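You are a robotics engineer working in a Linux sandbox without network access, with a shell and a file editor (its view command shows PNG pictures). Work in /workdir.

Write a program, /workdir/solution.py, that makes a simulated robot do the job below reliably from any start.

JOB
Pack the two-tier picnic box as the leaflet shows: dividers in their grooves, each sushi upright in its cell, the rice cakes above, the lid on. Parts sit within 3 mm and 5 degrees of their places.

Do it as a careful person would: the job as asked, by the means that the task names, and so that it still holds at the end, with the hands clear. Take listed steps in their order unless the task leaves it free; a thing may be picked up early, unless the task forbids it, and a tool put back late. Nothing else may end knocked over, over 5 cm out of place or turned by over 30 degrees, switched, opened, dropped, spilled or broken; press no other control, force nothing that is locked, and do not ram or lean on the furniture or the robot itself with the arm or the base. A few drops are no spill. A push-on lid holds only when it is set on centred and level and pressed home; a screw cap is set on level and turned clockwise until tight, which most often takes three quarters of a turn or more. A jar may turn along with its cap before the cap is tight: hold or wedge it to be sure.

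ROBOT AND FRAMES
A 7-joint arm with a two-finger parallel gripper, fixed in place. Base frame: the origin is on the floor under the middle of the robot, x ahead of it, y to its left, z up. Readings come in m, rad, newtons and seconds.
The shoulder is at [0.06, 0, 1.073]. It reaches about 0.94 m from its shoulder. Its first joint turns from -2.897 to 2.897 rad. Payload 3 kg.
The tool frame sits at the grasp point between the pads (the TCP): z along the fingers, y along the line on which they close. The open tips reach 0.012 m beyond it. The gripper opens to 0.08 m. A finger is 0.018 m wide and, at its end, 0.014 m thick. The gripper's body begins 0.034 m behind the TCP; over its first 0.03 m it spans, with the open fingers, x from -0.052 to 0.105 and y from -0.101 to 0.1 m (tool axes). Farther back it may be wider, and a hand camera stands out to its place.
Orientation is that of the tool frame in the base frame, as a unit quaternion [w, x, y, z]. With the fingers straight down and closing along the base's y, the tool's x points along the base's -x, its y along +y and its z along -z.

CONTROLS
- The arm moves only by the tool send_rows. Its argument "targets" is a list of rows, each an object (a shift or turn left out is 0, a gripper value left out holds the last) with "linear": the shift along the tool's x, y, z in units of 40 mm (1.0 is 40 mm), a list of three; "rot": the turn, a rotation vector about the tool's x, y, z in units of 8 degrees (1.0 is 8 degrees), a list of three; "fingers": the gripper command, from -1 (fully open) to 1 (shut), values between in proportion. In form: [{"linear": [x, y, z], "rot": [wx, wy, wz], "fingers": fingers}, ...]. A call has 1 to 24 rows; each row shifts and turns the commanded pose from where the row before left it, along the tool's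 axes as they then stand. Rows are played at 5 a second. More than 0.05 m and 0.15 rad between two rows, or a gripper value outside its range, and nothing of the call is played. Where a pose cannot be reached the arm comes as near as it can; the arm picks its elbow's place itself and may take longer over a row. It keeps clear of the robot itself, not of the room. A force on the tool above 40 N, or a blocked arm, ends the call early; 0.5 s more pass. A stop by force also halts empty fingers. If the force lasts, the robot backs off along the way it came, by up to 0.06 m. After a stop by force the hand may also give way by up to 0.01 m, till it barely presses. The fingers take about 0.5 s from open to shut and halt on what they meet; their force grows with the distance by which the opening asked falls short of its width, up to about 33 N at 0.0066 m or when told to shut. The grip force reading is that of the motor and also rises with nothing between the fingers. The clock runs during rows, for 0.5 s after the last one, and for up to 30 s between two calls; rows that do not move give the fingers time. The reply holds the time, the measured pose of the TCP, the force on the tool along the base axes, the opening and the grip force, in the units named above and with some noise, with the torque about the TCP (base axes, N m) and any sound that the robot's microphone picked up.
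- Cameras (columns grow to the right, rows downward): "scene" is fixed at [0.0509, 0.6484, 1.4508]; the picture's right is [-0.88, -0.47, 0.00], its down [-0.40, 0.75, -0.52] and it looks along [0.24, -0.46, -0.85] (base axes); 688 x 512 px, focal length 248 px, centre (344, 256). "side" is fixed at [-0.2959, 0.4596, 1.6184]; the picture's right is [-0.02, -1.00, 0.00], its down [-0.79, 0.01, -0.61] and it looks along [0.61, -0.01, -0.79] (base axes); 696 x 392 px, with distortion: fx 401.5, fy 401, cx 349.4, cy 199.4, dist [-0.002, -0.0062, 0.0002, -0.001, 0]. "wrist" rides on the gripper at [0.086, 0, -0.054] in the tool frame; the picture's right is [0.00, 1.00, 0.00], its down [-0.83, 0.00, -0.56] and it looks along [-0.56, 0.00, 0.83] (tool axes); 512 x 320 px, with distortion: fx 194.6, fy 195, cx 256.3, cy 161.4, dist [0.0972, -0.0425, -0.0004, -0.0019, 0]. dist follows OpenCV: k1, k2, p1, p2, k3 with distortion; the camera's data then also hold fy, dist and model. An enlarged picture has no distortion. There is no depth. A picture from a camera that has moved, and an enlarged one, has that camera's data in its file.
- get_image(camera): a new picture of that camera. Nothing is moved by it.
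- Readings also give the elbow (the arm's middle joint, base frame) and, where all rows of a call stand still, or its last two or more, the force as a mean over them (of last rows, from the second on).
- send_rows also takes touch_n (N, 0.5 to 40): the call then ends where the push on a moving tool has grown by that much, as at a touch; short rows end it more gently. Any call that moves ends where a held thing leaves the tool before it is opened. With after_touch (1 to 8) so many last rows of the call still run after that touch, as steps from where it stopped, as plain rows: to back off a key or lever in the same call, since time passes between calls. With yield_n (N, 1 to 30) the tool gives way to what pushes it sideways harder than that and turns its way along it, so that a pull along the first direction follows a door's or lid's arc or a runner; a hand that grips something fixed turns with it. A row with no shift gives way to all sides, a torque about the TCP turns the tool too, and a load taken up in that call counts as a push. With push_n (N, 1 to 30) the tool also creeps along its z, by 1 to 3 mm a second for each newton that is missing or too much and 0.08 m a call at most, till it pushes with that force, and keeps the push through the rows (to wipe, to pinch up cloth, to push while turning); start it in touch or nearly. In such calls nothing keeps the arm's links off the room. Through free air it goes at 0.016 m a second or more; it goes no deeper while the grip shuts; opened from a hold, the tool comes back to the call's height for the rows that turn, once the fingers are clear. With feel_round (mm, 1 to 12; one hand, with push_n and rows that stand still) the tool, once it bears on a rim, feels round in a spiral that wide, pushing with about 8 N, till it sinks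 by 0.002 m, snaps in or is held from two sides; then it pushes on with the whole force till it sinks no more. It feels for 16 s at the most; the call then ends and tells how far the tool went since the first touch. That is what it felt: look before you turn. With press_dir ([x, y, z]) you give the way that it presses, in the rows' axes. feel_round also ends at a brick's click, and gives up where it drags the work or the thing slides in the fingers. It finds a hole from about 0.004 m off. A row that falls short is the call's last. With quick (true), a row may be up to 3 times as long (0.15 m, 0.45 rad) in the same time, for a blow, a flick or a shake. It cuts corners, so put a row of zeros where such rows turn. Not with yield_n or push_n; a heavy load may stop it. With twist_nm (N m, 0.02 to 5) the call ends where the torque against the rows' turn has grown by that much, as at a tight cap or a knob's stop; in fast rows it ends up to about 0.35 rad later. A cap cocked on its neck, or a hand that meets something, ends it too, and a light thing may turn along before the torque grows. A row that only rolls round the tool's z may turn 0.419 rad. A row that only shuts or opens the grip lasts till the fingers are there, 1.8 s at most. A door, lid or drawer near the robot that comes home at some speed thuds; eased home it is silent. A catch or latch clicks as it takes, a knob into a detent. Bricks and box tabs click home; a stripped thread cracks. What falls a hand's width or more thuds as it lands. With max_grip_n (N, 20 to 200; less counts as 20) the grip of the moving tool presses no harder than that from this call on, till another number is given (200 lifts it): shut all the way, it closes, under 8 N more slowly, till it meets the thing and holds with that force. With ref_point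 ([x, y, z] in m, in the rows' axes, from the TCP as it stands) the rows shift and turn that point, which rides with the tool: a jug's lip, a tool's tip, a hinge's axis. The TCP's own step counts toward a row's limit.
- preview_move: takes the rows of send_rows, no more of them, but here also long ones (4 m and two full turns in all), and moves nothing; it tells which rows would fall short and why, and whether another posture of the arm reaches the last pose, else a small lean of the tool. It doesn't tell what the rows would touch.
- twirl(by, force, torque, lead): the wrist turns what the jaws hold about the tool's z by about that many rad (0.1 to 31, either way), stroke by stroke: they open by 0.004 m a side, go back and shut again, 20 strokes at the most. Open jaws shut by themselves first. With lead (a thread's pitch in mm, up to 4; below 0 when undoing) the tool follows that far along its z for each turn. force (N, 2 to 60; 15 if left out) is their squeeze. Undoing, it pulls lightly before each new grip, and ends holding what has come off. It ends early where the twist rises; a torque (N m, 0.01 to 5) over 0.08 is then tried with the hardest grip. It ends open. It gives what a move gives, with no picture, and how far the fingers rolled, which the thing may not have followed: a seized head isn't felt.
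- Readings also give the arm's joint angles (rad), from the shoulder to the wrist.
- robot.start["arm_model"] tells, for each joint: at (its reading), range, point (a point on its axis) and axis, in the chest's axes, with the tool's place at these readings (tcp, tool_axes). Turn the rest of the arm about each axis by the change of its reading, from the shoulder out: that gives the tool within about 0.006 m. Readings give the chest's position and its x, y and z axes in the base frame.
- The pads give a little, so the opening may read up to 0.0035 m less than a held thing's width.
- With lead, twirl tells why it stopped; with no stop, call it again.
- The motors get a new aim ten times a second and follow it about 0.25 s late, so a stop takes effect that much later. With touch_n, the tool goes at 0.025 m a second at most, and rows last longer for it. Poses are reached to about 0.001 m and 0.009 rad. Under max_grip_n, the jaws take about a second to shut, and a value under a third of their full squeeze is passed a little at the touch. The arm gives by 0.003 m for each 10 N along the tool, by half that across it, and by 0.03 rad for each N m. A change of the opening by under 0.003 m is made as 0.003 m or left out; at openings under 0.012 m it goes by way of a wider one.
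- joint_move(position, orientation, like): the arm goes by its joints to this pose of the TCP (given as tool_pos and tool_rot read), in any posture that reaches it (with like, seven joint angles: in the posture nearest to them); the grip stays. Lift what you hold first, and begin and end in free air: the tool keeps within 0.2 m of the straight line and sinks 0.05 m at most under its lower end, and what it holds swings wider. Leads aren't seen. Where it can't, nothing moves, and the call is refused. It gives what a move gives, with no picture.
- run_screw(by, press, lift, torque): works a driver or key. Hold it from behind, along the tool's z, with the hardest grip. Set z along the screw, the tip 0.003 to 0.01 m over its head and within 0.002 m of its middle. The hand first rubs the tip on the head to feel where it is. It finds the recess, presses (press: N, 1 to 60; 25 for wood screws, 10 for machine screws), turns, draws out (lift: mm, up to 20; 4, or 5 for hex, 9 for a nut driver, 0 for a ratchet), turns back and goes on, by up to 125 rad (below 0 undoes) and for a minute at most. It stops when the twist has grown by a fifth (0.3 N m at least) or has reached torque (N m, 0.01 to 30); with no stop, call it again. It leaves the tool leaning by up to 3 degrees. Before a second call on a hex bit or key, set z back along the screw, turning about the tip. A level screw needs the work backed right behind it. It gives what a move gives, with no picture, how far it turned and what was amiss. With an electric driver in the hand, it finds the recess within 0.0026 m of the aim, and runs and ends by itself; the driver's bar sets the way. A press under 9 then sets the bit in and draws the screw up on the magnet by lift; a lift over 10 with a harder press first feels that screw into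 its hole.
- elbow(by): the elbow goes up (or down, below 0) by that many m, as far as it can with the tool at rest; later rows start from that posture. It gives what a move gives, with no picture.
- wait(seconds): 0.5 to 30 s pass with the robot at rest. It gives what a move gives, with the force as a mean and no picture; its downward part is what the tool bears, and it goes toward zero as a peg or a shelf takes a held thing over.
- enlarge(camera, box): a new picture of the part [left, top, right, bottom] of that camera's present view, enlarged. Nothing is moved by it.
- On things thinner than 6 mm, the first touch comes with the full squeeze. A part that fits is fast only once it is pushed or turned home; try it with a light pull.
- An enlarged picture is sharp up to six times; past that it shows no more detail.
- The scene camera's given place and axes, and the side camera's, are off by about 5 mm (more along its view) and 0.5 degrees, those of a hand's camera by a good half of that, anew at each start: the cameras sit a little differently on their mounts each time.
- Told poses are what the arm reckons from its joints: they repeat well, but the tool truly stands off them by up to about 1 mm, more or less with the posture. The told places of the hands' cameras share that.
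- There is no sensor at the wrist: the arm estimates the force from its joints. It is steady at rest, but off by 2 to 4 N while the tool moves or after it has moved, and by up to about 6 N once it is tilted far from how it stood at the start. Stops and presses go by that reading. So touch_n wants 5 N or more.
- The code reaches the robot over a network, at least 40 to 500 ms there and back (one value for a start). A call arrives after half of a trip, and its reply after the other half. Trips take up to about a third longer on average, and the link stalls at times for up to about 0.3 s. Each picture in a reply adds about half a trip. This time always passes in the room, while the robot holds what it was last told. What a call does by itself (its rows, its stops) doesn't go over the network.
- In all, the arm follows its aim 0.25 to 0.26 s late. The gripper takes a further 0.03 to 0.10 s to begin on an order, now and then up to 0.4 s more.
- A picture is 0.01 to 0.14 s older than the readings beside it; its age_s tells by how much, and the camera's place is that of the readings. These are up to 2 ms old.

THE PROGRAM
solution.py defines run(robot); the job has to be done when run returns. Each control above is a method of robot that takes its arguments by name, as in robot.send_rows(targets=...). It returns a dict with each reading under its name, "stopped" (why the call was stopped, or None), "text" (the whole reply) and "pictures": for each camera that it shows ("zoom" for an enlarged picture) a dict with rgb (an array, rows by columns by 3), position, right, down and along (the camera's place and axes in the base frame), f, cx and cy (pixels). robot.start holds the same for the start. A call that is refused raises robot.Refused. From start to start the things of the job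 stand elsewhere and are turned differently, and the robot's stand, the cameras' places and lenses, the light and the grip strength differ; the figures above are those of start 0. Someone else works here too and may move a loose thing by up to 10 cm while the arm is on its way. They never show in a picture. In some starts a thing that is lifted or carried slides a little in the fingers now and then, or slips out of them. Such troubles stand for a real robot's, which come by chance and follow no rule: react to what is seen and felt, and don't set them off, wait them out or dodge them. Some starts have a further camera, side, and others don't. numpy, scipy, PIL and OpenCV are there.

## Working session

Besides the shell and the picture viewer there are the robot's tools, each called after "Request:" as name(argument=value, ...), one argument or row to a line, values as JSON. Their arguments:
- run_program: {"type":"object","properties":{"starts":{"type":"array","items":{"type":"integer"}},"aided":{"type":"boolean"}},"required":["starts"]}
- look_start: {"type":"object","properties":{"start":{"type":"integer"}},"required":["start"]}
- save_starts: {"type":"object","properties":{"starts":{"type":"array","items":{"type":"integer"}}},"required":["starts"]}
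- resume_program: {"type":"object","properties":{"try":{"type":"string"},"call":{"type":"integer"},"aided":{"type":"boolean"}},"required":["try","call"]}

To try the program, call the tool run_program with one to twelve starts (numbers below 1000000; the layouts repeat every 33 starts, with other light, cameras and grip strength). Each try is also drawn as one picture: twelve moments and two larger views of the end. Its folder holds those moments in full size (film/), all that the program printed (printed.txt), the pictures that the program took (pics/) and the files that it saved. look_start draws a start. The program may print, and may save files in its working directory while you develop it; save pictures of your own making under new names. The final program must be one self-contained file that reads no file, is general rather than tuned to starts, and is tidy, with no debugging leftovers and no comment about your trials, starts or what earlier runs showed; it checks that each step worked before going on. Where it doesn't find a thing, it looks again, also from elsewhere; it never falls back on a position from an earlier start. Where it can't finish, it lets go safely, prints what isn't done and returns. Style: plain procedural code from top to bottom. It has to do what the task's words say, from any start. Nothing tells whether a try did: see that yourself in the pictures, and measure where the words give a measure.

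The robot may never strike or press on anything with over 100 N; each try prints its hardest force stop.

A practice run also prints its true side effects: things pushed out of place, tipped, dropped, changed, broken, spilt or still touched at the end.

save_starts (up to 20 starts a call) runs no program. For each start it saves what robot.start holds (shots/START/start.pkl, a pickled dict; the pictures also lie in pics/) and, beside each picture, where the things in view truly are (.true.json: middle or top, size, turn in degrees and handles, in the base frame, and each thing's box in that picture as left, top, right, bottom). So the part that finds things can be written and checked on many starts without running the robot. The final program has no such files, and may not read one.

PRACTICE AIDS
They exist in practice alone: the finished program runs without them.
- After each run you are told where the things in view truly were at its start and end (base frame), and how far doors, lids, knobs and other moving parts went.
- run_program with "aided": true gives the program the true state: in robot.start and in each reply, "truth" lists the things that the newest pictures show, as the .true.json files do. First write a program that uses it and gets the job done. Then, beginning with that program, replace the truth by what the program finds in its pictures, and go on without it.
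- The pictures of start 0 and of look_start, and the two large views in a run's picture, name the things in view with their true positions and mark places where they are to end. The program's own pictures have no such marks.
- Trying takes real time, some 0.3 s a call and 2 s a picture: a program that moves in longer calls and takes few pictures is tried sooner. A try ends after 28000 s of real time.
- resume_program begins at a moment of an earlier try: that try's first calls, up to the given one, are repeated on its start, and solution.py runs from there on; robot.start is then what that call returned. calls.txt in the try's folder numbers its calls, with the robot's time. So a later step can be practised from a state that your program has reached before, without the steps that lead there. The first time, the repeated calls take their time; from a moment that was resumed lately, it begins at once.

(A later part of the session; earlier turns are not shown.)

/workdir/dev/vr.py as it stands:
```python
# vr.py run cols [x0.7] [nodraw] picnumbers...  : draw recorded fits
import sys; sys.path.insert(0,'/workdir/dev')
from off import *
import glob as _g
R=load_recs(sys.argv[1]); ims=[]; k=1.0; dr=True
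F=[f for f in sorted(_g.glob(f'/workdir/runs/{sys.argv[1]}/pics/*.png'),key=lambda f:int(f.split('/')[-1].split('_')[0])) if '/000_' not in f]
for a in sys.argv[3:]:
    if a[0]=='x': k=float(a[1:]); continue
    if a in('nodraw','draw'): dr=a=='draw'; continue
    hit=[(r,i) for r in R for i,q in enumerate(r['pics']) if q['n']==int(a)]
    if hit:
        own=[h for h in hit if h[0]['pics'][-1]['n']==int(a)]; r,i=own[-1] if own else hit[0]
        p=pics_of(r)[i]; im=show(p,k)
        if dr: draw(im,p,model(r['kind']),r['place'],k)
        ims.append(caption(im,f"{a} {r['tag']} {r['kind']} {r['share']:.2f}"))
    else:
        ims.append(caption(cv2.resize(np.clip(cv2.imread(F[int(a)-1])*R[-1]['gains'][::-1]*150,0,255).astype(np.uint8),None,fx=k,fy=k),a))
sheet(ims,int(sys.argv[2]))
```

```bash
cd /workdir && sed -n '20,202p' runs/015_start2/log.txt | cut -c1-190
```

```text
      egg [322.6 395.6 739.5] y0.0 t0.0 d0.475
      plum [231.9 655.8 739.5] y0.0 t0.0 d0.678
      cucumber [233.  755.8 739.5] y0.0 t0.0 d0.775
      tuna [175.9 611.5 739.5] y0.0 t0.0 d0.622
      long [568.4 356.7 743.5] y134.9 t0.0 d0.621
      long [548.7 336.9 743.5] y134.9 t0.0 d0.594
      short [529.  317.  743.5] y135.0 t0.0 d0.566
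      short [509.2 297.2 743.5] y135.0 t0.0 d0.539
      plain [489.4 277.2 743.5] y135.0 t0.0 d0.511 (3.0s)
[  63.6 c37 p19] pack ==================== ('long', 'lower', 0, 26, 8, 0)
[  63.6 c37 p19]  plan -> inf  (0.0s)
[  63.6 c37 p19]  plan -> 0.5 lean 0 at [-10.   0.  24.] worldlean 0 (0.0s)
[  63.6 c37 p19]  plan -> 0.2 lean 0 at [-10.   0.  24.] worldlean 0 (0.0s)
[  63.6 c37 p19]  plan -> 0.1 lean 0 at [ 0.  0. 24.] worldlean 0 (0.0s)
[  63.6 c37 p19]  plan -> 0.2 lean 0 at [ 0.  0. 24.] worldlean 0 (0.0s)
[  63.6 c37 p19]  plan -> 0.4 lean 0 at [-10.   0.  24.] worldlean 0 (0.0s)
[  63.6 c37 p19]  plan -> 0.2 lean 0 at [-10.   0.  24.] worldlean 0 (0.0s)
[  63.6 c37 p19]  plan -> 0.1 lean 0 at [ 0.  0. 24.] worldlean 0 (0.0s)
[  63.6 c37 p19]  plan -> 0.1 lean 0 at [ 0.  0. 24.] worldlean 0 (0.0s)
[  72.6 c41 p21]   fit examine lower share 0.98 d[ 0.1 -0.1  0. ] r[-0.   0.   0.1] ERR[ 0.6 -0.7 -0.9] tilt0 dyaw-0.1
[  72.6 c41 p21]  plan -> 0.2 lean 0 at [  0.  -80.5  46. ] worldlean 0 (0.0s)
[  77.0 c43 p22]   fit pick lower share 0.88 d[-0.  0. -0.] r[-0. -0. -0.] ERR[ 0.6 -0.7 -0.9] tilt0 dyaw-0.1
[  77.0 c43 p22]   fit pick lower share 0.89 d[-0.  0.  0.] r[-0. -0. -0.] ERR[ 0.5 -0.7 -0.9] tilt0 dyaw-0.1
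[  85.0 c51 p23]   fit check_grip lower share 0.97 d[ 0.  -0.2 -0.8] r[-0.2 -0.1  0.3] ERR[ 1.2  0.6 -0.9] tilt1 dyaw0.3
[  85.0 c51 p23]  pick -> opening 4.9 squeeze 31.1 (0.1s)
[  87.1 c52 p23]    STOP send_rows 13 {} stopped in row 7: the held thing left the tool; the commanded pose is now the measured one F [ 0.9  0.  -0.1]
[  87.1 c53 p24]    fit check_grip lower share 0.18 d[-2.7 -4.   0.8] r[ 0.6 -0.8 -2.2] ERR[ 2.   7.5 65. ] tilt0 dyaw6.1
[  87.1 c53 p24]    travel TROUBLE the lower piece is not in the fingers
[  87.1 c53 p24]   set_down TROUBLE the lower piece is not in the fingers
[  87.1 c53 p24]  pack TROUBLE the lower piece is not in the fingers
[  87.1 c53 p24] pack ==================== ('long', 'lower', 0, 26, 8, 0)
[  87.1 c53 p24]  plan -> 0.8 lean 6 at [-10.   0.  24.] worldlean 6 (0.0s)
[  87.1 c53 p24]  plan -> 0.0 lean 0 at [-10.   0.  24.] worldlean 0 (0.0s)
[  87.1 c53 p24]  plan -> 0.1 lean 0 at [ 0.  0. 24.] worldlean 0 (0.0s)
[  87.1 c53 p24]  plan -> 0.2 lean 0 at [ 0.  0. 24.] worldlean 0 (0.0s)
[  91.3 c55 p25]   fit examine long share 0.90 d[-0.7 -0.  -0. ] r[-0.  -0.   0.1] ERR[ 0.2 -0.6 -0.7] tilt0 dyaw0.0
[  91.3 c55 p25]  plan -> 0.8 lean 6 at [-10.   0.  24.] worldlean 6 (0.0s)
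[  96.0 c57 p26]   fit pick long share 0.99 d[ 0. -0.  0.] r[ 0. -0.  0.] ERR[ 0.2 -0.6 -0.7] tilt0 dyaw0.0
[  96.0 c57 p26]   fit pick long share 0.84 d[ 0.6 -0.6 -0. ] r[0.  0.  0.2] ERR[ 0.2  0.2 -0.7] tilt0 dyaw0.2
[ 104.0 c65 p27]   fit check_grip long share 0.99 d[-0.2  0.2  0. ] r[-0.   0.  -0.3] ERR[ 0.9  0.9 -1.2] tilt0 dyaw-0.1
[ 104.0 c65 p27]  pick -> opening 3.2 squeeze 30.9 (0.1s)
[ 111.7 c68 p28]   fit refit lower share 0.09 d[ 0.5 -3.  -0. ] r[ 0.   0.  -1.6] ERR[ 5.7  6.5 -2.5] tilt0 dyaw6.7
[ 111.7 c69 p29]   search -> True (1.9s)
[ 115.5 c71 p30]   fit refit lower share 0.60 d[-0.4  1.8  0. ] r[-0.  -0.   0.4] ERR[ 0.6  0.  -2.5] tilt0 dyaw-0.1
[ 116.6 c73 p31]   fit check_grip long share 0.98 d[-0.3  0.   0. ] r[-0.   0.   0.1] ERR[ 0.1  0.  -0.6] tilt0 dyaw-0.1
[ 125.4 c78 p31]   STOP send_rows 12 {'touch_n': 10} stopped in row 9: the force on the tool changed by as much as was asked; the commanded pose now lies on the ro F [ 0.3 -1.1  1.5]
[ 125.4 c78 p31]   let_go long rel lower [ 0.9 25.6 10. ] y-0.1 t0.2 F[ 0.3 -1.1  1.5] open 3.2 sq 30.9
[ 133.6 c83 p32]   fit refit lower share 0.76 d[1.9 0.2 0. ] r[ 0.  -0.  -0.4] ERR[ 2.1 -1.1 -2.5] tilt0 dyaw-0.5
[ 133.6 c83 p32]   fit inspect long share 0.94 d[-2.2  0.5 -0. ] r[0.  0.  0.4] ERR[ 0.1  0.3 -2.7] tilt0 dyaw-0.0
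[ 133.6 c83 p32]  inspect -> [-2.2  0.5 -0. ] y0.4 t0.0 share 0.94 (0.1s)
[ 133.6 c83 p32] pack ==================== ('long', 'lower', 0, -26, 8, 0)
[ 133.6 c83 p32]  plan -> 0.5 lean 0 at [-10.   0.  24.] worldlean 0 (0.0s)
[ 133.6 c83 p32]  plan -> 0.2 lean 0 at [-10.   0.  24.] worldlean 0 (0.0s)
[ 133.6 c83 p32]  plan -> 0.1 lean 0 at [ 0.  0. 24.] worldlean 0 (0.0s)
[ 133.6 c83 p32]  plan -> 0.1 lean 0 at [ 0.  0. 24.] worldlean 0 (0.0s)
[ 135.8 c85 p33]   fit examine long share 0.89 d[-0.8 -0.1 -0. ] r[-0. -0.  0.] ERR[ 0.1  0.2 -0.7] tilt0 dyaw-0.0
[ 135.8 c85 p33]  plan -> 0.2 lean 0 at [-10.   0.  24.] worldlean 0 (0.0s)
[ 140.3 c87 p34]   fit pick long share 1.00 d[ 0. -0.  0.] r[ 0. -0.  0.] ERR[ 0.1  0.2 -0.7] tilt0 dyaw-0.0
[ 140.3 c87 p34]   fit pick long share 0.78 d[ 0.1 -0.5  0. ] r[ 0.  -0.   0.1] ERR[-0.2 -0.2 -0.7] tilt0 dyaw0.1
[ 147.3 c94 p35]   fit check_grip long share 0.98 d[0.4 0.2 0. ] r[-0.   0.  -0.2] ERR[-0.5 -0.2 -0.2] tilt1 dyaw-0.1
[ 147.3 c94 p35]  pick -> opening 3.2 squeeze 30.7 (0.1s)
[ 150.8 c96 p36]   fit refit lower share 0.56 d[-2.  -1.1  0. ] r[ 0.  -0.   0.3] ERR[-0.1 -0.5 -2.4] tilt0 dyaw-0.2
[ 152.8 c98 p37]   fit check_grip long share 0.99 d[-0.5  0.1  0. ] r[-0.   0.   0.2] ERR[-0.4 -0.6 -0.7] tilt0 dyaw0.1
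[ 161.8 c103 p37]   STOP send_rows 12 {'touch_n': 10} stopped in row 10: the force on the tool changed by as much as was asked; the commanded pose now lies on the r F [ 0.9 -1.1  2.3]
[ 161.8 c103 p37]   let_go long rel lower [  0.3 -25.5   9.9] y-0.0 t0.1 F[ 0.9 -1.1  2.3] open 3.2 sq 31.2
[ 169.8 c108 p38]   fit refit lower share 0.57 d[-0.2  1.   0. ] r[ 0.  -0.   0.1] ERR[ 0.4  0.3 -2.4] tilt0 dyaw-0.1
[ 169.8 c108 p38]   fit inspect long share 0.95 d[-0.2  1.2 -0. ] r[0.  0.  0.1] ERR[ 0.   0.6 -2.6] tilt0 dyaw-0.0
[ 169.8 c108 p38]  inspect -> [-0.2  1.2 -0. ] y0.1 t0.0 share 0.95 (0.1s)
[ 169.8 c108 p38] pack ==================== ('short', 'lower', -30, 0, 8, 90)
[ 169.8 c108 p38]  plan -> 0.1 lean 0 at [ 0.  0. 24.] worldlean 0 (0.0s)
[ 169.8 c108 p38]  plan -> 0.1 lean 0 at [ 0.  0. 24.] worldlean 0 (0.0s)
[ 172.4 c110 p39]   fit examine short share 0.87 d[-0.4  0.2 -0. ] r[-0.  0. -0.] ERR[ 0.4 -0.2 -0.7] tilt0 dyaw-0.0
[ 172.4 c110 p39]  plan -> 0.1 lean 0 at [ 0.  0. 24.] worldlean 0 (0.0s)
[ 176.9 c112 p40]   fit pick short share 0.98 d[ 0. -0. -0.] r[0. 0. 0.] ERR[ 0.4 -0.2 -0.7] tilt0 dyaw-0.0
[ 176.9 c112 p40]   fit pick short share 0.80 d[ 0.3 -0.4  0. ] r[0.  0.  0.2] ERR[ 0.3 -0.7 -0.7] tilt0 dyaw0.2
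[ 185.0 c120 p41]   fit check_grip short share 0.98 d[-0.3 -0.3  0. ] r[ 0.  -0.   0.3] ERR[ 0.2  0.4 -0.2] tilt0 dyaw0.3
[ 185.0 c120 p41]  pick -> opening 3.2 squeeze 31.2 (0.1s)
[ 188.9 c122 p42]   fit refit lower share 0.59 d[-0.   0.5  0. ] r[ 0. -0.  0.] ERR[ 0.7  0.7 -2.4] tilt0 dyaw-0.1
[ 190.1 c124 p43]   fit check_grip short share 0.97 d[-0.1 -0.2  0. ] r[ 0.  -0.  -0.1] ERR[ 0.6 -0.5 -1.1] tilt0 dyaw0.0
[ 199.2 c129 p43]   STOP send_rows 12 {'touch_n': 10} stopped in row 10: the force on the tool changed by as much as was asked; the commanded pose now lies on the r F [ 1.8 -1.3  1.5]
[ 199.2 c129 p43]   let_go short rel lower [-29.9   0.5   9.9] y90.0 t0.1 F[ 1.8 -1.3  1.5] open 3.2 sq 31.6
[ 207.0 c134 p44]   fit refit lower share 0.56 d[ 0.3 -0.9  0. ] r[ 0.  -0.  -0.3] ERR[ 0.4 -1.2 -2.3] tilt0 dyaw-0.3
[ 207.0 c134 p44]   fit inspect short share 0.87 d[ 0.9 -0.7 -0. ] r[-0.   0.   0.1] ERR[ 1.  -1.  -2.5] tilt0 dyaw-0.2
[ 207.0 c134 p44]  inspect -> [ 0.9 -0.7 -0. ] y0.1 t0.0 share 0.87 (0.1s)
[ 207.0 c134 p44] pack ==================== ('short', 'lower', 30, 0, 8, 90)
[ 207.0 c134 p44]  plan -> 0.1 lean 0 at [ 0.  0. 24.] worldlean 0 (0.0s)
[ 207.0 c134 p44]  plan -> 0.1 lean 0 at [ 0.  0. 24.] worldlean 0 (0.0s)
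[ 210.2 c136 p45]   fit examine short share 0.87 d[-0.4  0.  -0. ] r[-0. -0.  0.] ERR[ 0.3 -0.3 -0.7] tilt0 dyaw-0.0
[ 210.2 c136 p45]  plan -> 0.1 lean 0 at [ 0.  0. 24.] worldlean 0 (0.0s)
[ 214.8 c138 p46]   fit pick short share 1.00 d[ 0. -0.  0.] r[ 0. -0.  0.] ERR[ 0.3 -0.3 -0.7] tilt0 dyaw-0.0
[ 214.8 c138 p46]   fit pick short share 0.81 d[ 0.3 -0.4  0. ] r[0.  0.  0.2] ERR[ 0.2 -0.8 -0.7] tilt0 dyaw0.1
[ 221.3 c144 p47]   fit check_grip short share 0.99 d[-0.1  0.1  0. ] r[-0. -0. -0.] ERR[-0.3 -0.4 -0.9] tilt0 dyaw0.2
[ 221.3 c144 p47]  pick -> opening 3.2 squeeze 30.3 (0.1s)
[ 225.2 c146 p48]   fit refit lower share 0.59 d[2.1 1.3 0. ] r[-0.   0.   0.1] ERR[ 2.8 -1.7 -2.3] tilt0 dyaw-0.2
[ 226.3 c148 p49]   fit check_grip short share 0.92 d[-0.6 -0.1  0. ] r[0. 0. 0.] ERR[ 0.2 -0.6 -1.1] tilt0 dyaw-0.0
[ 235.2 c153 p49]   STOP send_rows 12 {'touch_n': 10} stopped in row 8: the force on the tool changed by as much as was asked; the commanded pose now lies on the ro F [0.4 0.  3.5]
[ 235.2 c153 p49]   let_go short rel lower [29.9 -0.2  9.5] y90.4 t0.1 F[0.4 0.  3.5] open 3.4 sq 31.1
[ 243.5 c158 p50]   fit refit lower share 0.57 d[-0.4  0.6  0. ] r[0.  0.  0.6] ERR[ 0.9 -1.  -2.3] tilt0 dyaw0.4
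[ 243.5 c158 p50]   fit inspect short share 0.91 d[ 1.   0.9 -0. ] r[ 0.   0.  -0.1] ERR[ 0.7  0.7 -2.5] tilt0 dyaw0.4
[ 243.5 c158 p50]  inspect -> [ 1.   0.9 -0. ] y-0.1 t0.0 share 0.91 (0.1s)
[ 243.5 c158 p50] pack ==================== ('tuna', 'lower', -60, -52, 8, 0)
[ 253.6 c163 p53]   fit_food -> tuna 0.96 [176.  616.7 739.4] y0.0 t0.0 ERR[ 1.  -0.3 -0.5] tilt0 (0.1s)
[ 253.6 c163 p53]  plan -> 4.8 lean 6 at [ 4.8  0.  24.5] worldlean 6 (4.9s)
[ 260.6 c165 p54]   fit pick tuna share 1.00 d[ 0. -0.  0.] r[0. 0. 0.] ERR[ 1.  -0.3 -0.5] tilt0
[ 260.6 c165 p54]   fit pick tuna share 0.90 d[-0.  -0.2  0.1] r[-0.  0.  0.] ERR[ 0.9 -0.5 -0.4] tilt0
[ 267.2 c171 p54]    STOP send_rows 1 {} stopped in row 1: the held thing left the tool; the commanded pose is now the measured one F [ 1.  -0.5 -0.3]
[ 271.5 c175 p54]   close_softly -> 30.6 1.6 (0.0s)
[ 273.1 c177 p55]   fit check_grip tuna share 0.84 d[-1.3 -0.  -0.4] r[ 0.   3.8 -0. ] ERR[ 0.8 -0.7 -1.3] tilt1
[ 273.1 c177 p55]  pick -> opening 30.6 squeeze 1.9 (0.1s)
[ 278.4 c179 p56]   fit refit lower share 0.71 d[-0.  0.  0.] r[ 0.  -0.  -0.2] ERR[ 0.9 -1.  -2.3] tilt0 dyaw0.3
[ 279.6 c181 p57]   fit check_grip tuna share 0.82 d[-1.8 -0.1  0.1] r[ 0.   3.9 -0. ] ERR[ 0.4 -1.5 -1. ] tilt0
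[ 286.9 c187 p57]   let_go tuna rel lower [-60.1 -51.5  23.1] y52.2 t0.3 F[1.7 1.2 7.2] open 30.6 sq 1.7
[ 294.1 c192 p58]   fit refit lower share 0.60 d[-0.3 -0.2  0. ] r[ 0. -0. -0.] ERR[ 0.5 -0.9 -2.3] tilt0 dyaw0.3
[ 294.1 c192 p58]   fit inspect tuna share 0.65 d[0.8 1.7 0. ] r[ 0. -0. -0.] ERR[ 1.1  1.2 -2.2] tilt0
[ 294.1 c192 p58]  inspect -> [-0.9  2.2  0. ] y52.2 t0.3 share 0.65 (0.1s)
[ 294.1 c192 p58] pack ==================== ('tuna', 'lower', 60, 52, 8, 0)
[ 302.9 c197 p61]   fit_food -> tuna 0.92 [627.2 341.3 741.3] y0.0 t0.0 ERR[ 0.2  0.3 -0.6] tilt0 (0.1s)
[ 302.9 c197 p61]  plan -> 5.1 lean 12 at [ 5.6  0.  24. ] worldlean 12 (2.3s)
[ 308.6 c199 p62]   fit pick tuna share 0.99 d[ 0. -0.  0.] r[0. 0. 0.] ERR[ 0.2  0.3 -0.6] tilt0
[ 308.6 c199 p62]   fit pick tuna share 0.82 d[-0.  -0.3 -0. ] r[0. 0. 0.] ERR[ 0.2  0.6 -0.6] tilt0
[ 315.2 c205 p62]    STOP send_rows 1 {} stopped in row 1: the held thing left the tool; the commanded pose is now the measured one F [1.3 0.3 0.8]
[ 319.5 c209 p62]   close_softly -> 31.7 0.9 (0.0s)
[ 321.1 c211 p63]   fit check_grip tuna share 0.67 d[-0.7 -0.  -0.2] r[0.  3.3 0. ] ERR[ 0.7  1.8 -0.3] tilt0
[ 321.1 c211 p63]  pick -> opening 31.7 squeeze 0.8 (0.1s)
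[ 324.5 c213 p64]   fit refit lower share 0.69 d[-0.   0.5  0. ] r[-0.   0.   0.2] ERR[ 0.9 -0.5 -2.2] tilt0 dyaw0.5
[ 326.3 c215 p65]   fit check_grip tuna share 0.62 d[-1.4 -0.   0.4] r[0.  3.5 0. ] ERR[1.4 1.2 0.3] tilt0
[ 334.4 c222 p65]   let_go tuna rel lower [60.1 52.2 23.8] y-127.9 t0.2 F[-1.7 -2.4  7.6] open 31.7 sq 0.6
[ 341.6 c227 p66]   fit refit lower share 0.65 d[ 0.1 -0.3  0. ] r[-0.   0.   0.1] ERR[ 0.8 -0.8 -2.2] tilt0 dyaw0.6
[ 341.6 c227 p66]   fit inspect tuna share 0.30 d[ 0.2 -0.3 -0. ] r[-0. -0. -0.] ERR[ 0.1 -0.9 -2.1] tilt0
[ 341.6 c227 p66]  inspect -> [-0.3  0.2 -0. ] y-127.9 t0.2 share 0.30 (0.1s)
[ 341.6 c227 p66] pack ==================== ('salmon', 'lower', -60, 52, 8, 0)
[ 353.2 c233 p69]   fit_food -> salmon 0.89 [228.1 546.6 746. ] y-24.0 t36.2 ERR[ 1.  -0.  -0.6] tilt36 (0.5s)
[ 353.2 c233 p69]  plan -> 5.7 lean 12 at [-5.6  0.  24. ] worldlean 24 (2.2s)
[ 363.0 c236 p70]   fit pick salmon share 1.00 d[ 0. -0.  0.] r[ 0.  0. -0.] ERR[ 1.  -0.  -0.6] tilt36
[ 363.0 c236 p70]   fit pick salmon share 0.86 d[ 0.1 -0.7 -0. ] r[ 0. -0.  0.] ERR[ 0.5  0.5 -0.6] tilt36
[ 367.1 c239 p70]    STOP send_rows 1 {} stopped in row 1: the held thing left the tool; the commanded pose is now the measured one F [ 0.7 -1.4  1. ]
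[ 371.5 c243 p70]   close_softly -> 31.7 0.4 (0.0s)
[ 373.0 c245 p71]   fit check_grip salmon share 0.79 d[-0.3  0.   1.1] r[ 0.  -0.5  0. ] ERR[0.6 1.4 1.4] tilt36
[ 373.0 c245 p71]  pick -> opening 31.7 squeeze 1.0 (0.1s)
[ 380.0 c248 p72]   fit refit lower share 0.52 d[1.1 1.1 0. ] r[ 0.  -0.   0.1] ERR[ 2.3 -0.8 -2.2] tilt0 dyaw0.6
[ 380.0 c249 p73]   search -> True (2.0s)
[ 383.3 c251 p74]   fit refit lower share 0.60 d[-0.1 -0.1  0. ] r[ 0.  -0.   0.1] ERR[-0.7  2.4 -2.2] tilt0 dyaw1.1
[ 385.3 c253 p75]   fit check_grip salmon share 0.93 d[0.2 0.1 0.2] r[-0.   1.2  0. ] ERR[ 1.  -0.2 -0.8] tilt0
[ 390.6 c257 p75]   STOP send_rows 12 {'touch_n': 8} stopped in row 10: the force on the tool changed by as much as was asked; the commanded pose now lies on the r F [ 1.3 -0.9  3. ]
[ 394.1 c260 p76]   fit refit lower share 0.64 d[0.2 0.1 0. ] r[ 0. -0. -0.] ERR[-0.4  2.3 -2.1] tilt0 dyaw1.1
[ 396.1 c262 p77]   fit check_grip salmon share 0.91 d[0.1 0.  0.1] r[0.  1.3 0. ] ERR[ 0.7 -0.1 -0.5] tilt0
[ 401.5 c266 p77]   STOP send_rows 13 {'touch_n': 8} stopped in row 11: the force on the tool changed by as much as was asked; the commanded pose now lies on the r F [-0.2 -0.6  1.6]
[ 404.9 c269 p78]   fit refit lower share 0.72 d[ 0.3 -0.2  0. ] r[ 0.  -0.  -0.1] ERR[-0.3  1.9 -2.1] tilt0 dyaw1.0
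[ 406.9 c271 p79]   fit check_grip salmon share 0.00 d[0. 0. 0.] r[0. 0. 0.] ERR[ 1.8  0.8 68.1] tilt0
[ 406.9 c271 p79]   set_down TROUBLE the salmon piece is not in the fingers
[ 406.9 c271 p79]  pack TROUBLE the salmon piece is not in the fingers
[ 406.9 c271 p79] pack ==================== ('salmon', 'lower', -60, 52, 8, 0)
[ 414.6 c276 p82]   fit_food -> salmon 0.92 [432.8 474.6 749.7] y-0.0 t0.0 ERR[ 0.8  0.6 -0.2] tilt0 (0.1s)
[ 414.6 c276 p82]  plan -> 5.1 lean 12 at [-5.6  0.  24. ] worldlean 12 (2.7s)
[ 419.6 c278 p83]   fit pick salmon share 0.93 d[ 0. -0.  0.] r[0. 0. 0.] ERR[ 0.8  0.6 -0.2] tilt0
[ 419.6 c278 p83]   fit pick salmon share 0.82 d[ 0.  -0.2  0. ] r[ 0. -0.  0.] ERR[ 0.7  0.7 -0.2] tilt0
[ 429.5 c287 p83]   close_softly -> 30.6 1.4 (0.0s)
[ 431.1 c289 p84]   fit check_grip salmon share 0.71 d[-0.1  0.1 -0.3] r[-0.   3.1 -0. ] ERR[ 0.4  1.2 -1.3] tilt3
[ 431.1 c289 p84]  pick -> opening 30.6 squeeze 1.6 (0.1s)
[ 437.9 c292 p85]   fit refit lower share 0.52 d[ 3.5 -0.4  0. ] r[ 0.  -0.  -0.3] ERR[ 1.9 -0.8 -2.1] tilt0 dyaw0.7
[ 437.9 c293 p86]   search -> True (1.9s)
[ 441.1 c295 p87]   fit refit lower share 0.68 d[ 0.  -0.1  0. ] r[ 0.  -0.  -0.1] ERR[ 2.  -0.8 -2.1] tilt0 dyaw0.7
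[ 443.1 c297 p88]   fit check_grip salmon share 0.93 d[-0.   0.1  0.3] r[-0.   1.5 -0. ] ERR[ 1.8 -0.2 -1.2] tilt3
[ 448.6 c301 p88]   STOP send_rows 12 {'touch_n': 8} stopped in row 12: the force on the tool changed by as much as was asked; the commanded pose now lies on the r F [ 0.1 -0.7 -0.1]
[ 452.2 c304 p89]   fit refit lower share 0.75 d[-0.1  0.   0. ] r[ 0. -0.  0.] ERR[ 2.  -0.7 -2. ] tilt0 dyaw0.7
[ 454.2 c306 p90]   fit check_grip salmon share 0.68 d[1.  0.  5.3] r[-0.   2.4  0. ] ERR[ 1.2  1.2 -1.5] tilt8
[ 462.2 c313 p90]   let_go salmon rel lower [-60.1  52.5  29.5] y128.0 t0.2 F[-0.1 -2.   6.1] open 30.8 sq 2.1
[ 471.5 c318 p91]   fit refit lower share 0.72 d[-1.9 -2.3  0. ] r[-0.  -0.  -0.4] ERR[-1.  -1.1 -2. ] tilt0 dyaw0.3
[ 471.5 c318 p91]   fit inspect salmon share 0.15 d[ 1.6 -4.   0. ] r[-0. -0.  0.] ERR[-13.2   2.6  -5.9] tilt71
[ 471.5 c318 p91]  inspect -> [2.1 4.2 0. ] y128.0 t0.2 share 0.15 (0.1s)
[ 471.5 c318 p91] pack ==================== ('salmon', 'lower', 60, -52, 8, 0)
[ 480.5 c323 p94]   fit_food -> salmon 0.42 [634.3 530.2 761.7] y-64.8 t100.5 ERR[ -9.5 -12.4  -8.8] tilt71 (0.4s)
[ 480.5 c324 p95]   examine TROUBLE the salmon piece is not where it was
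[ 480.5 c324 p95]  pack TROUBLE the salmon piece is not where it was
[ 480.5 c324 p95] pack ==================== ('salmon', 'lower', 60, -52, 8, 0)
[ 524.7 c355 p110]  pack TROUBLE no salmon piece is to be seen
[ 524.7 c355 p110] pack ==================== ('salmon', 'lower', 60, -52, 8, 0)
[ 567.9 c386 p125]  pack TROUBLE no salmon piece is to be seen
[ 567.9 c386 p125] pack ==================== ('salmon', 'lower', 60, -52, 8, 0)
[ 612.3 c417 p140]  pack TROUBLE no salmon piece is to be seen
[ 612.3 c417 p140] pack ==================== ('salmon', 'lower', 60, -52, 8, 0)
[ 656.1 c448 p155]  pack TROUBLE no salmon piece is to be seen
[ 658.5 c449 p155] END real 782 cpu 34
```

```bash
cd /workdir && grep -n "pack ====" runs/015_start16/log.txt | head -8 | cut -c1-100; sed -n '/tuna.*-60, -52/,$p' runs/015_start16/log.txt | cut -c1-200
```

```text
28:[ 104.2 c59 p30] pack ==================== ('long', 'lower', 0, 26, 8, 0)
46:[ 139.8 c81 p36] pack ==================== ('long', 'lower', 0, -26, 8, 0)
64:[ 177.5 c106 p42] pack ==================== ('short', 'lower', -30, 0, 8, 90)
80:[ 217.6 c132 p48] pack ==================== ('short', 'lower', 30, 0, 8, 90)
111:[ 314.5 c202 p64] pack ==================== ('tuna', 'lower', -60, -52, 8, 0)
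125:[ 362.5 c232 p72] pack ==================== ('tuna', 'lower', 60, 52, 8, 0)
139:[ 416.0 c265 p80] pack ==================== ('salmon', 'lower', -60, 52, 8, 0)
151:[ 452.1 c286 p87] pack ==================== ('salmon', 'lower', -60, 52, 8, 0)
[ 314.5 c202 p64] pack ==================== ('tuna', 'lower', -60, -52, 8, 0)
[ 324.4 c207 p67]   fit_food -> tuna 0.95 [304.2 602.6 750.6] y0.0 t0.0 ERR[-1.8 -0.4  0.7] tilt0 (0.1s)
[ 324.4 c207 p67]  plan -> 4.8 lean 6 at [ 4.8  0.  24.5] worldlean 6 (4.8s)
[ 330.8 c209 p68]   fit pick tuna share 1.00 d[0. 0. 0.] r[-0.  0.  0.] ERR[-1.8 -0.4  0.7] tilt0
[ 330.8 c209 p68]   fit pick tuna share 0.90 d[0.1 0.1 0. ] r[-0.  0.  0.] ERR[-1.7 -0.3  0.7] tilt0
[ 340.2 c216 p68]   close_softly -> 32.0 0.2 (0.0s)
[ 341.9 c218 p69]   fit check_grip tuna share 0.74 d[-0.2  0.1 -0.9] r[-0.   2.5  0. ] ERR[-1.4 -0.2  0. ] tilt1
[ 341.9 c218 p69]  pick -> opening 32.0 squeeze 0.4 (0.1s)
[ 346.6 c220 p70]   fit refit lower share 0.88 d[ 0.7  0.5 -0. ] r[-0.  -0.  -0.1] ERR[-1.3  0.1 -0.7] tilt0 dyaw-0.5
[ 348.0 c222 p71]   fit check_grip tuna share 0.66 d[-1.   0.1 -0.1] r[-0.   2.4 -0. ] ERR[-2.4 -0.1  0.4] tilt1
[ 354.9 c227 p71]   let_go tuna rel lower [-60.  -52.1  21.7] y52.3 t0.2 F[-0.6 -1.7  1.6] open 32.0 sq 1.1
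[ 362.5 c232 p72]   fit refit lower share 0.96 d[-0.7 -0.5 -0. ] r[-0.   0.   0.1] ERR[-2.2  0.2 -0.8] tilt0 dyaw-0.5
[ 362.5 c232 p72]   fit inspect tuna share 0.32 d[ 2.  -1.5  0. ] r[-0. -0.  0.] ERR[-0.1 -1.4 -0.7] tilt0
[ 362.5 c232 p72]  inspect -> [ 2.4  0.6 -0. ] y52.3 t0.2 share 0.32 (0.1s)
[ 362.5 c232 p72] pack ==================== ('tuna', 'lower', 60, 52, 8, 0)
[ 374.6 c238 p75]   fit_food -> tuna 0.90 [187.1 676.3 741.1] y0.0 t0.0 ERR[-1.9 -0.7  1.2] tilt0 (0.5s)
[ 374.6 c238 p75]  plan -> 4.9 lean 6 at [ 4.8  0.  24.5] worldlean 6 (2.2s)
[ 379.6 c240 p76]   fit pick tuna share 0.99 d[-0.  0. -0.] r[-0. -0. -0.] ERR[-1.9 -0.7  1.2] tilt0
[ 379.6 c240 p76]   fit pick tuna share 0.82 d[ 0.   0.1 -0.2] r[-0.  0. -0.] ERR[-1.9 -0.7  1. ] tilt0
[ 389.4 c247 p76]   close_softly -> 32.0 0.7 (0.0s)
[ 391.1 c249 p77]   fit check_grip tuna share 0.79 d[-1.3  0.  -0.8] r[-0.  -0.9 -0. ] ERR[-2.4 -1.7  0.5] tilt0
[ 391.1 c249 p77]  pick -> opening 32.0 squeeze 0.3 (0.1s)
[ 398.6 c252 p78]   fit refit lower share 0.98 d[ 0.7 -0.4  0. ] r[0. 0. 0.] ERR[-2.  -0.5 -0.8] tilt0 dyaw-0.5
[ 400.0 c254 p79]   fit check_grip tuna share 0.67 d[-2.  -0.   1.8] r[ 0.  -4.5  0. ] ERR[-1.4 -0.6  2.4] tilt0
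[ 408.4 c260 p79]   let_go tuna rel lower [59.7 51.5 24. ] y-132.2 t0.5 F[-0.8 -2.   1.1] open 32.0 sq 0.3
[ 416.0 c265 p80]   fit refit lower share 0.99 d[-0.1  0.1  0. ] r[-0.  0.  0.] ERR[-2.  -0.3 -0.7] tilt0 dyaw-0.4
[ 416.0 c265 p80]   fit inspect tuna share 0.41 d[-3.2 -0.6  0. ] r[-0. -0. -0.] ERR[-1.3  0.5 -0.7] tilt0
[ 416.0 c265 p80]  inspect -> [ 1.4  2.3 -0. ] y-132.2 t0.5 share 0.41 (0.1s)
[ 416.0 c265 p80] pack ==================== ('salmon', 'lower', -60, 52, 8, 0)
[ 427.8 c271 p83]   fit_food -> salmon 0.97 [327.2 393.4 740.8] y0.0 t0.0 ERR[-1.8 -0.6  0.9] tilt0 (0.1s)
[ 427.8 c271 p83]  plan -> 4.9 lean 6 at [-4.8  0.  24.5] worldlean 6 (3.6s)
[ 433.6 c273 p84]   fit pick salmon share 1.00 d[0. 0. 0.] r[-0.  0.  0.] ERR[-1.8 -0.6  0.9] tilt0
[ 433.6 c273 p84]   fit pick salmon share 0.95 d[0.  0.1 0.2] r[0. 0. 0.] ERR[-1.7 -0.5  1.1] tilt0
[ 443.4 c280 p84]   close_softly -> 32.0 0.6 (0.0s)
[ 445.1 c282 p85]   fit check_grip salmon share 0.76 d[-1.2 -0.  -1.2] r[ 0.   2.2 -0. ] ERR[-1.8 -0.2  0.5] tilt0
[ 445.1 c282 p85]  pick -> opening 32.0 squeeze 0.5 (0.1s)
[ 449.9 c284 p86]   fit refit lower share 0.78 d[-2.   1.   0.1] r[0.  0.  0.2] ERR[-2.7  1.8 -0.7] tilt0 dyaw-0.3
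[ 452.1 c286 p87]   fit check_grip salmon share 0.00 d[0. 0. 0.] r[0. 0. 0.] ERR[-14.6  -1.   65.9] tilt127
[ 452.1 c286 p87]   set_down TROUBLE the salmon piece is not in the fingers
[ 452.1 c286 p87]  pack TROUBLE the salmon piece is not in the fingers
[ 452.1 c286 p87] pack ==================== ('salmon', 'lower', -60, 52, 8, 0)
[ 461.1 c291 p90]   fit_food -> salmon 0.95 [164.1 630.8 764.9] y-132.7 t126.8 ERR[-1.7 -0.5  0.5] tilt128 (0.3s)
[ 461.1 c291 p90]  plan -> inf  (0.2s)
[ 461.1 c291 p90]  restage 
[ 461.1 c291 p90]   plan -> inf  (0.2s)
[ 461.1 c291 p90]   plan -> inf  (0.1s)
[ 461.1 c291 p90]   plan -> inf  (0.1s)
[ 461.1 c291 p90]   plan -> inf  (0.3s)
[ 461.1 c291 p90]   plan -> inf  (0.2s)
[ 461.1 c291 p90]   plan -> 3.1 lean 96 at [-8.   0.  16.2] worldlean 31 (0.2s)
[ 472.9 c294 p91]    fit pick salmon share 0.95 d[-0.  0.  0.] r[-0. -0.  0.] ERR[-1.7 -0.5  0.5] tilt128
[ 472.9 c294 p91]    fit pick salmon share 0.93 d[-0.4  0.3 -0.1] r[-0.  0.  0.] ERR[-1.5 -0.2  0.8] tilt128
[ 484.8 c304 p91]    close_softly -> 31.6 0.9 (0.0s)
[ 486.7 c306 p92]    fit check_grip salmon share 0.92 d[-0.1  0.   0.1] r[-0.   0.8 -0. ] ERR[-1.  -0.3  0.7] tilt128
[ 486.7 c306 p92]   pick -> opening 31.6 squeeze 0.8 (0.1s)
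[ 490.7 c308 p93]    fit check_grip salmon share 0.89 d[-0.2  0.   0.1] r[-0.  1. -0.] ERR[-1.5 -0.5  0.7] tilt86
[ 498.5 c314 p93]    let_go salmon rel lower [-338.  -255.2   16.9] y44.8 t84.8 F[-2.2 -1.   1.8] open 31.6 sq 1.1
[ 512.2 c323 p96]   fit_food -> salmon 0.92 [233.9 509.8 758.8] y107.1 t96.4 ERR[-1.2 -0.8  1.2] tilt97 (0.3s)
[ 512.2 c323 p96]  plan -> 15.5 lean 48 at [-8.6  0.  19.4] worldlean 49 (1.4s)
[ 522.8 c326 p97]   fit pick salmon share 1.00 d[-0.  0.  0.] r[-0.  0. -0.] ERR[-1.2 -0.8  1.2] tilt97
[ 522.8 c326 p97]   fit pick salmon share 0.76 d[-0.   0.   0.2] r[ 0. -0.  0.] ERR[-1.  -0.8  1.2] tilt97
[ 526.4 c328 p97]   STOP send_rows 8 {'touch_n': 8} stopped in row 8: the force on the tool changed by as much as was asked; the commanded pose now lies on the ro F [-2.3 -1.3  1.5]
[ 528.1 c329 p97]   pick TROUBLE the fingers meet something beside the salmon piece
[ 528.1 c329 p97]  pack TROUBLE the fingers meet something beside the salmon piece
[ 528.1 c329 p97] pack ==================== ('salmon', 'lower', -60, 52, 8, 0)
[ 539.0 c335 p100]   fit_food -> salmon 0.92 [234.8 503.8 758.6] y149.0 t96.5 ERR[-1.3 -0.2  1. ] tilt97 (0.2s)
[ 539.0 c335 p100]  plan -> 15.6 lean 48 at [-8.6  0.  19.4] worldlean 50 (1.5s)
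[ 539.0 c335 p100]  restage 
[ 539.0 c335 p100]   plan -> inf  (0.6s)
[ 539.0 c335 p100]   plan -> 9.8 lean 48 at [-3.3  0.  25.3] worldlean 49 (0.8s)
[ 552.0 c338 p101]    fit pick salmon share 1.00 d[0. 0. 0.] r[-0.  0. -0.] ERR[-1.3 -0.2  1. ] tilt97
[ 552.0 c338 p101]    fit pick salmon share 0.90 d[-0.   0.   0.2] r[ 0. -0.  0.] ERR[-1.1 -0.1  0.9] tilt97
[ 555.2 c340 p101]    STOP send_rows 8 {'touch_n': 8} stopped in row 6: the force on the tool changed by as much as was asked; the commanded pose now lies on the ro F [-0.2  0.2  0.6]
[ 556.7 c341 p101]    pick TROUBLE the fingers meet something beside the salmon piece
[ 556.7 c341 p101]   restage TROUBLE the fingers meet something beside the salmon piece
[ 556.7 c341 p101]  pack TROUBLE the fingers meet something beside the salmon piece
[ 556.7 c341 p101] pack ==================== ('salmon', 'lower', -60, 52, 8, 0)
[ 567.7 c347 p104]   fit_food -> salmon 0.92 [235.  501.  758.7] y-92.7 t96.7 ERR[-2.1 -0.8  1. ] tilt97 (0.3s)
[ 567.7 c347 p104]  plan -> 15.6 lean 48 at [-8.6  0.  19.4] worldlean 49 (1.4s)
[ 567.7 c347 p104]  restage 
[ 567.7 c347 p104]   plan -> inf  (0.6s)
[ 567.7 c347 p104]   plan -> 10.3 lean 48 at [-3.3  0.  25.3] worldlean 49 (0.8s)
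[ 580.6 c350 p105]    fit pick salmon share 0.96 d[0. 0. 0.] r[-0.  0. -0.] ERR[-2.1 -0.8  1. ] tilt97
[ 580.6 c350 p105]    fit pick salmon share 0.75 d[-0.   0.   0.2] r[ 0. -0. -0.] ERR[-2.  -0.8  1. ] tilt97
[ 583.9 c352 p105]    STOP send_rows 8 {'touch_n': 8} stopped in row 7: the force on the tool changed by as much as was asked; the commanded pose now lies on the ro F [-0.9 -1.9  1.5]
[ 585.4 c353 p105]    pick TROUBLE the fingers meet something beside the salmon piece
[ 585.4 c353 p105]   restage TROUBLE the fingers meet something beside the salmon piece
[ 585.4 c353 p105]  pack TROUBLE the fingers meet something beside the salmon piece
[ 585.4 c353 p105] pack ==================== ('salmon', 'lower', -60, 52, 8, 0)
[ 596.3 c359 p108]   fit_food -> salmon 0.93 [235.2 501.  758.8] y-92.2 t96.6 ERR[-2.  -0.7  1.2] tilt97 (0.3s)
[ 596.3 c359 p108]  plan -> 15.6 lean 48 at [-8.6  0.  19.4] worldlean 49 (1.6s)
[ 596.3 c359 p108]  restage 
[ 596.3 c359 p108]   plan -> inf  (0.7s)
[ 596.3 c359 p108]   plan -> 9.7 lean 48 at [-3.3  0.  25.3] worldlean 49 (0.8s)
[ 609.5 c362 p109]    fit pick salmon share 1.00 d[0. 0. 0.] r[-0.  0. -0.] ERR[-2.  -0.7  1.2] tilt97
[ 609.5 c362 p109]    fit pick salmon share 0.84 d[-0.   0.   0.2] r[ 0. -0.  0.] ERR[-1.8 -0.6  1.2] tilt97
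[ 612.9 c364 p109]    STOP send_rows 8 {'touch_n': 8} stopped in row 7: the force on the tool changed by as much as was asked; the commanded pose now lies on the ro F [-1.5 -1.6  2.3]
[ 614.4 c365 p109]    pick TROUBLE the fingers meet something beside the salmon piece
[ 614.4 c365 p109]   restage TROUBLE the fingers meet something beside the salmon piece
[ 614.4 c365 p109]  pack TROUBLE the fingers meet something beside the salmon piece
[ 616.6 c366 p109] END real 713 cpu 37
```

```bash
cd /workdir && python3 dev/vr.py 015_start16 3 x0.9 nodraw 85 86 87 79 80 72 && cat runs/015_start16/printed.txt | tail -20; sed -n '276,292p' runs/015_start16/calls.txt | cut -c1-260
```

```text
Trying again: the salmon piece is not in the fingers.
Trying again: the fingers meet something beside the salmon piece.
Trying again: the fingers meet something beside the salmon piece.
Trying again: the fingers meet something beside the salmon piece.
Trying again: the fingers meet something beside the salmon piece.
Stopped: the fingers meet something beside the salmon piece. Not packed: salmon, salmon, plum, cucumber, cucumber, egg, egg, upper, plain, pink, pink, green, green, lid.
276 438.7 s send_rows
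277 439.9 s wait
278 441.0 s wait
279 442.2 s wait
280 443.4 s wait
281 445.1 s send_rows
282 445.2 s enlarge
283 449.9 s send_rows
284 450.1 s get_image
285 452.1 s send_rows
286 452.3 s enlarge
287 456.2 s send_rows
288 456.4 s get_image
289 456.6 s enlarge
290 461.1 s send_rows
291 461.3 s enlarge
292 469.2 s send_rows
```

View /workdir/tmp/m.png

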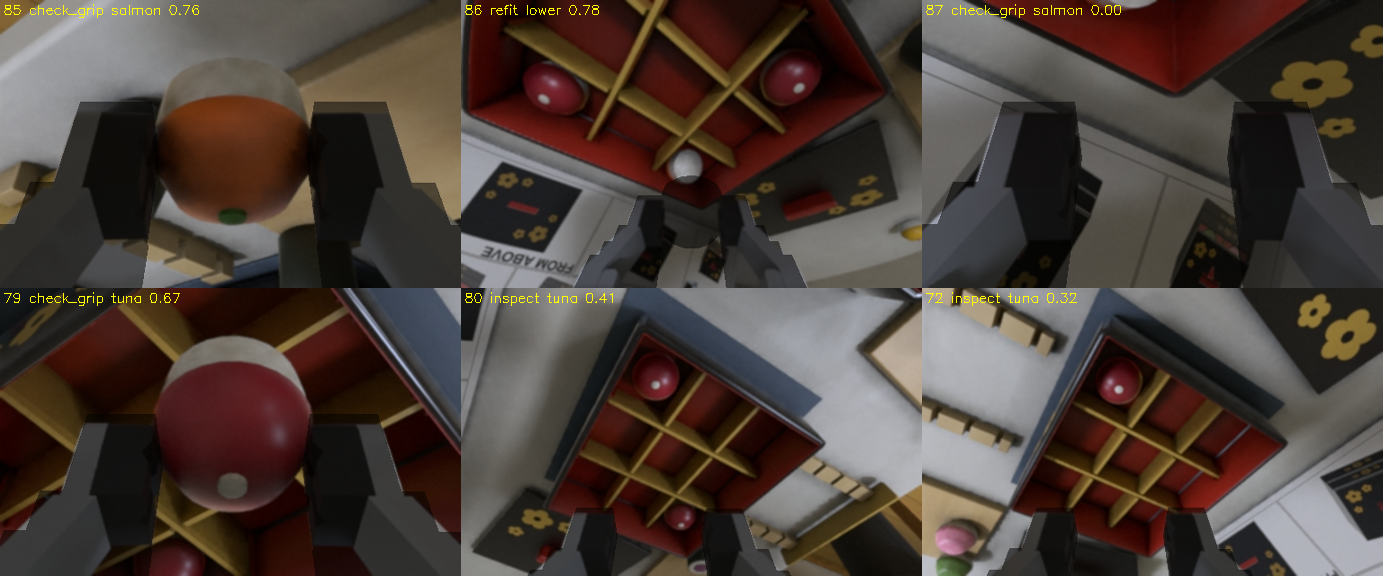

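```bash
cd /workdir && ls runs | tr '\n' ' '; ls dev tmp | tr '\n' ' '; echo; cat dev/x3.py 2>/dev/null | head -90
```

```text
002_start1 003_start1 004_start1 005_start16 006_start1 007_start12 007_start2 007_start7 008_start33 008_start36 008_start37 008_start38 008_start39 008_start41 008_start43 008_start44 008_start46 008_start48 008_start49 008_start50 009_start1 009_start4 010_start1 010_start4 011_start1 011_start10 011_start4 011_start9 012_start1 012_start10 012_start4 012_start9 013_start12 013_start13 013_start37 013_start4 013_start42 013_start9 014_start0 014_start12 014_start16 014_start2 014_start3 014_start5 014_start6 014_start8 015_start16 015_start2 dev: ba.py build.sh cap.py cap2.py common.py dbg.py e1.py e2.py e3.py ed.py lib0.py meas.py mont.py off.py p1.py p2.py p3.py p4.py p5.py p6.py p7.py vr.py x1.py x2.py  tmp: a.png b.png c.png c12.png c2.png c7.png cal004.npy cs.py e1.py e2.py e3.py foodfits.pkl i5.png i8.png lay.py leaf.npy m.png m1.png m1.py m2.py m3.py m4.py m5.py m7.png ov.py ov.txt ov0.png ov1.png ov2.png ov3.png sol_010.py t1.py t10.py t11.py t12.py t2.py t20.py t21.py t22.py t23.py t24.py t25.py t3.py t4.py t5.py t6.py t7.py t8.py t8b.py t9.py tr.py trials.txt wb.py 
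```

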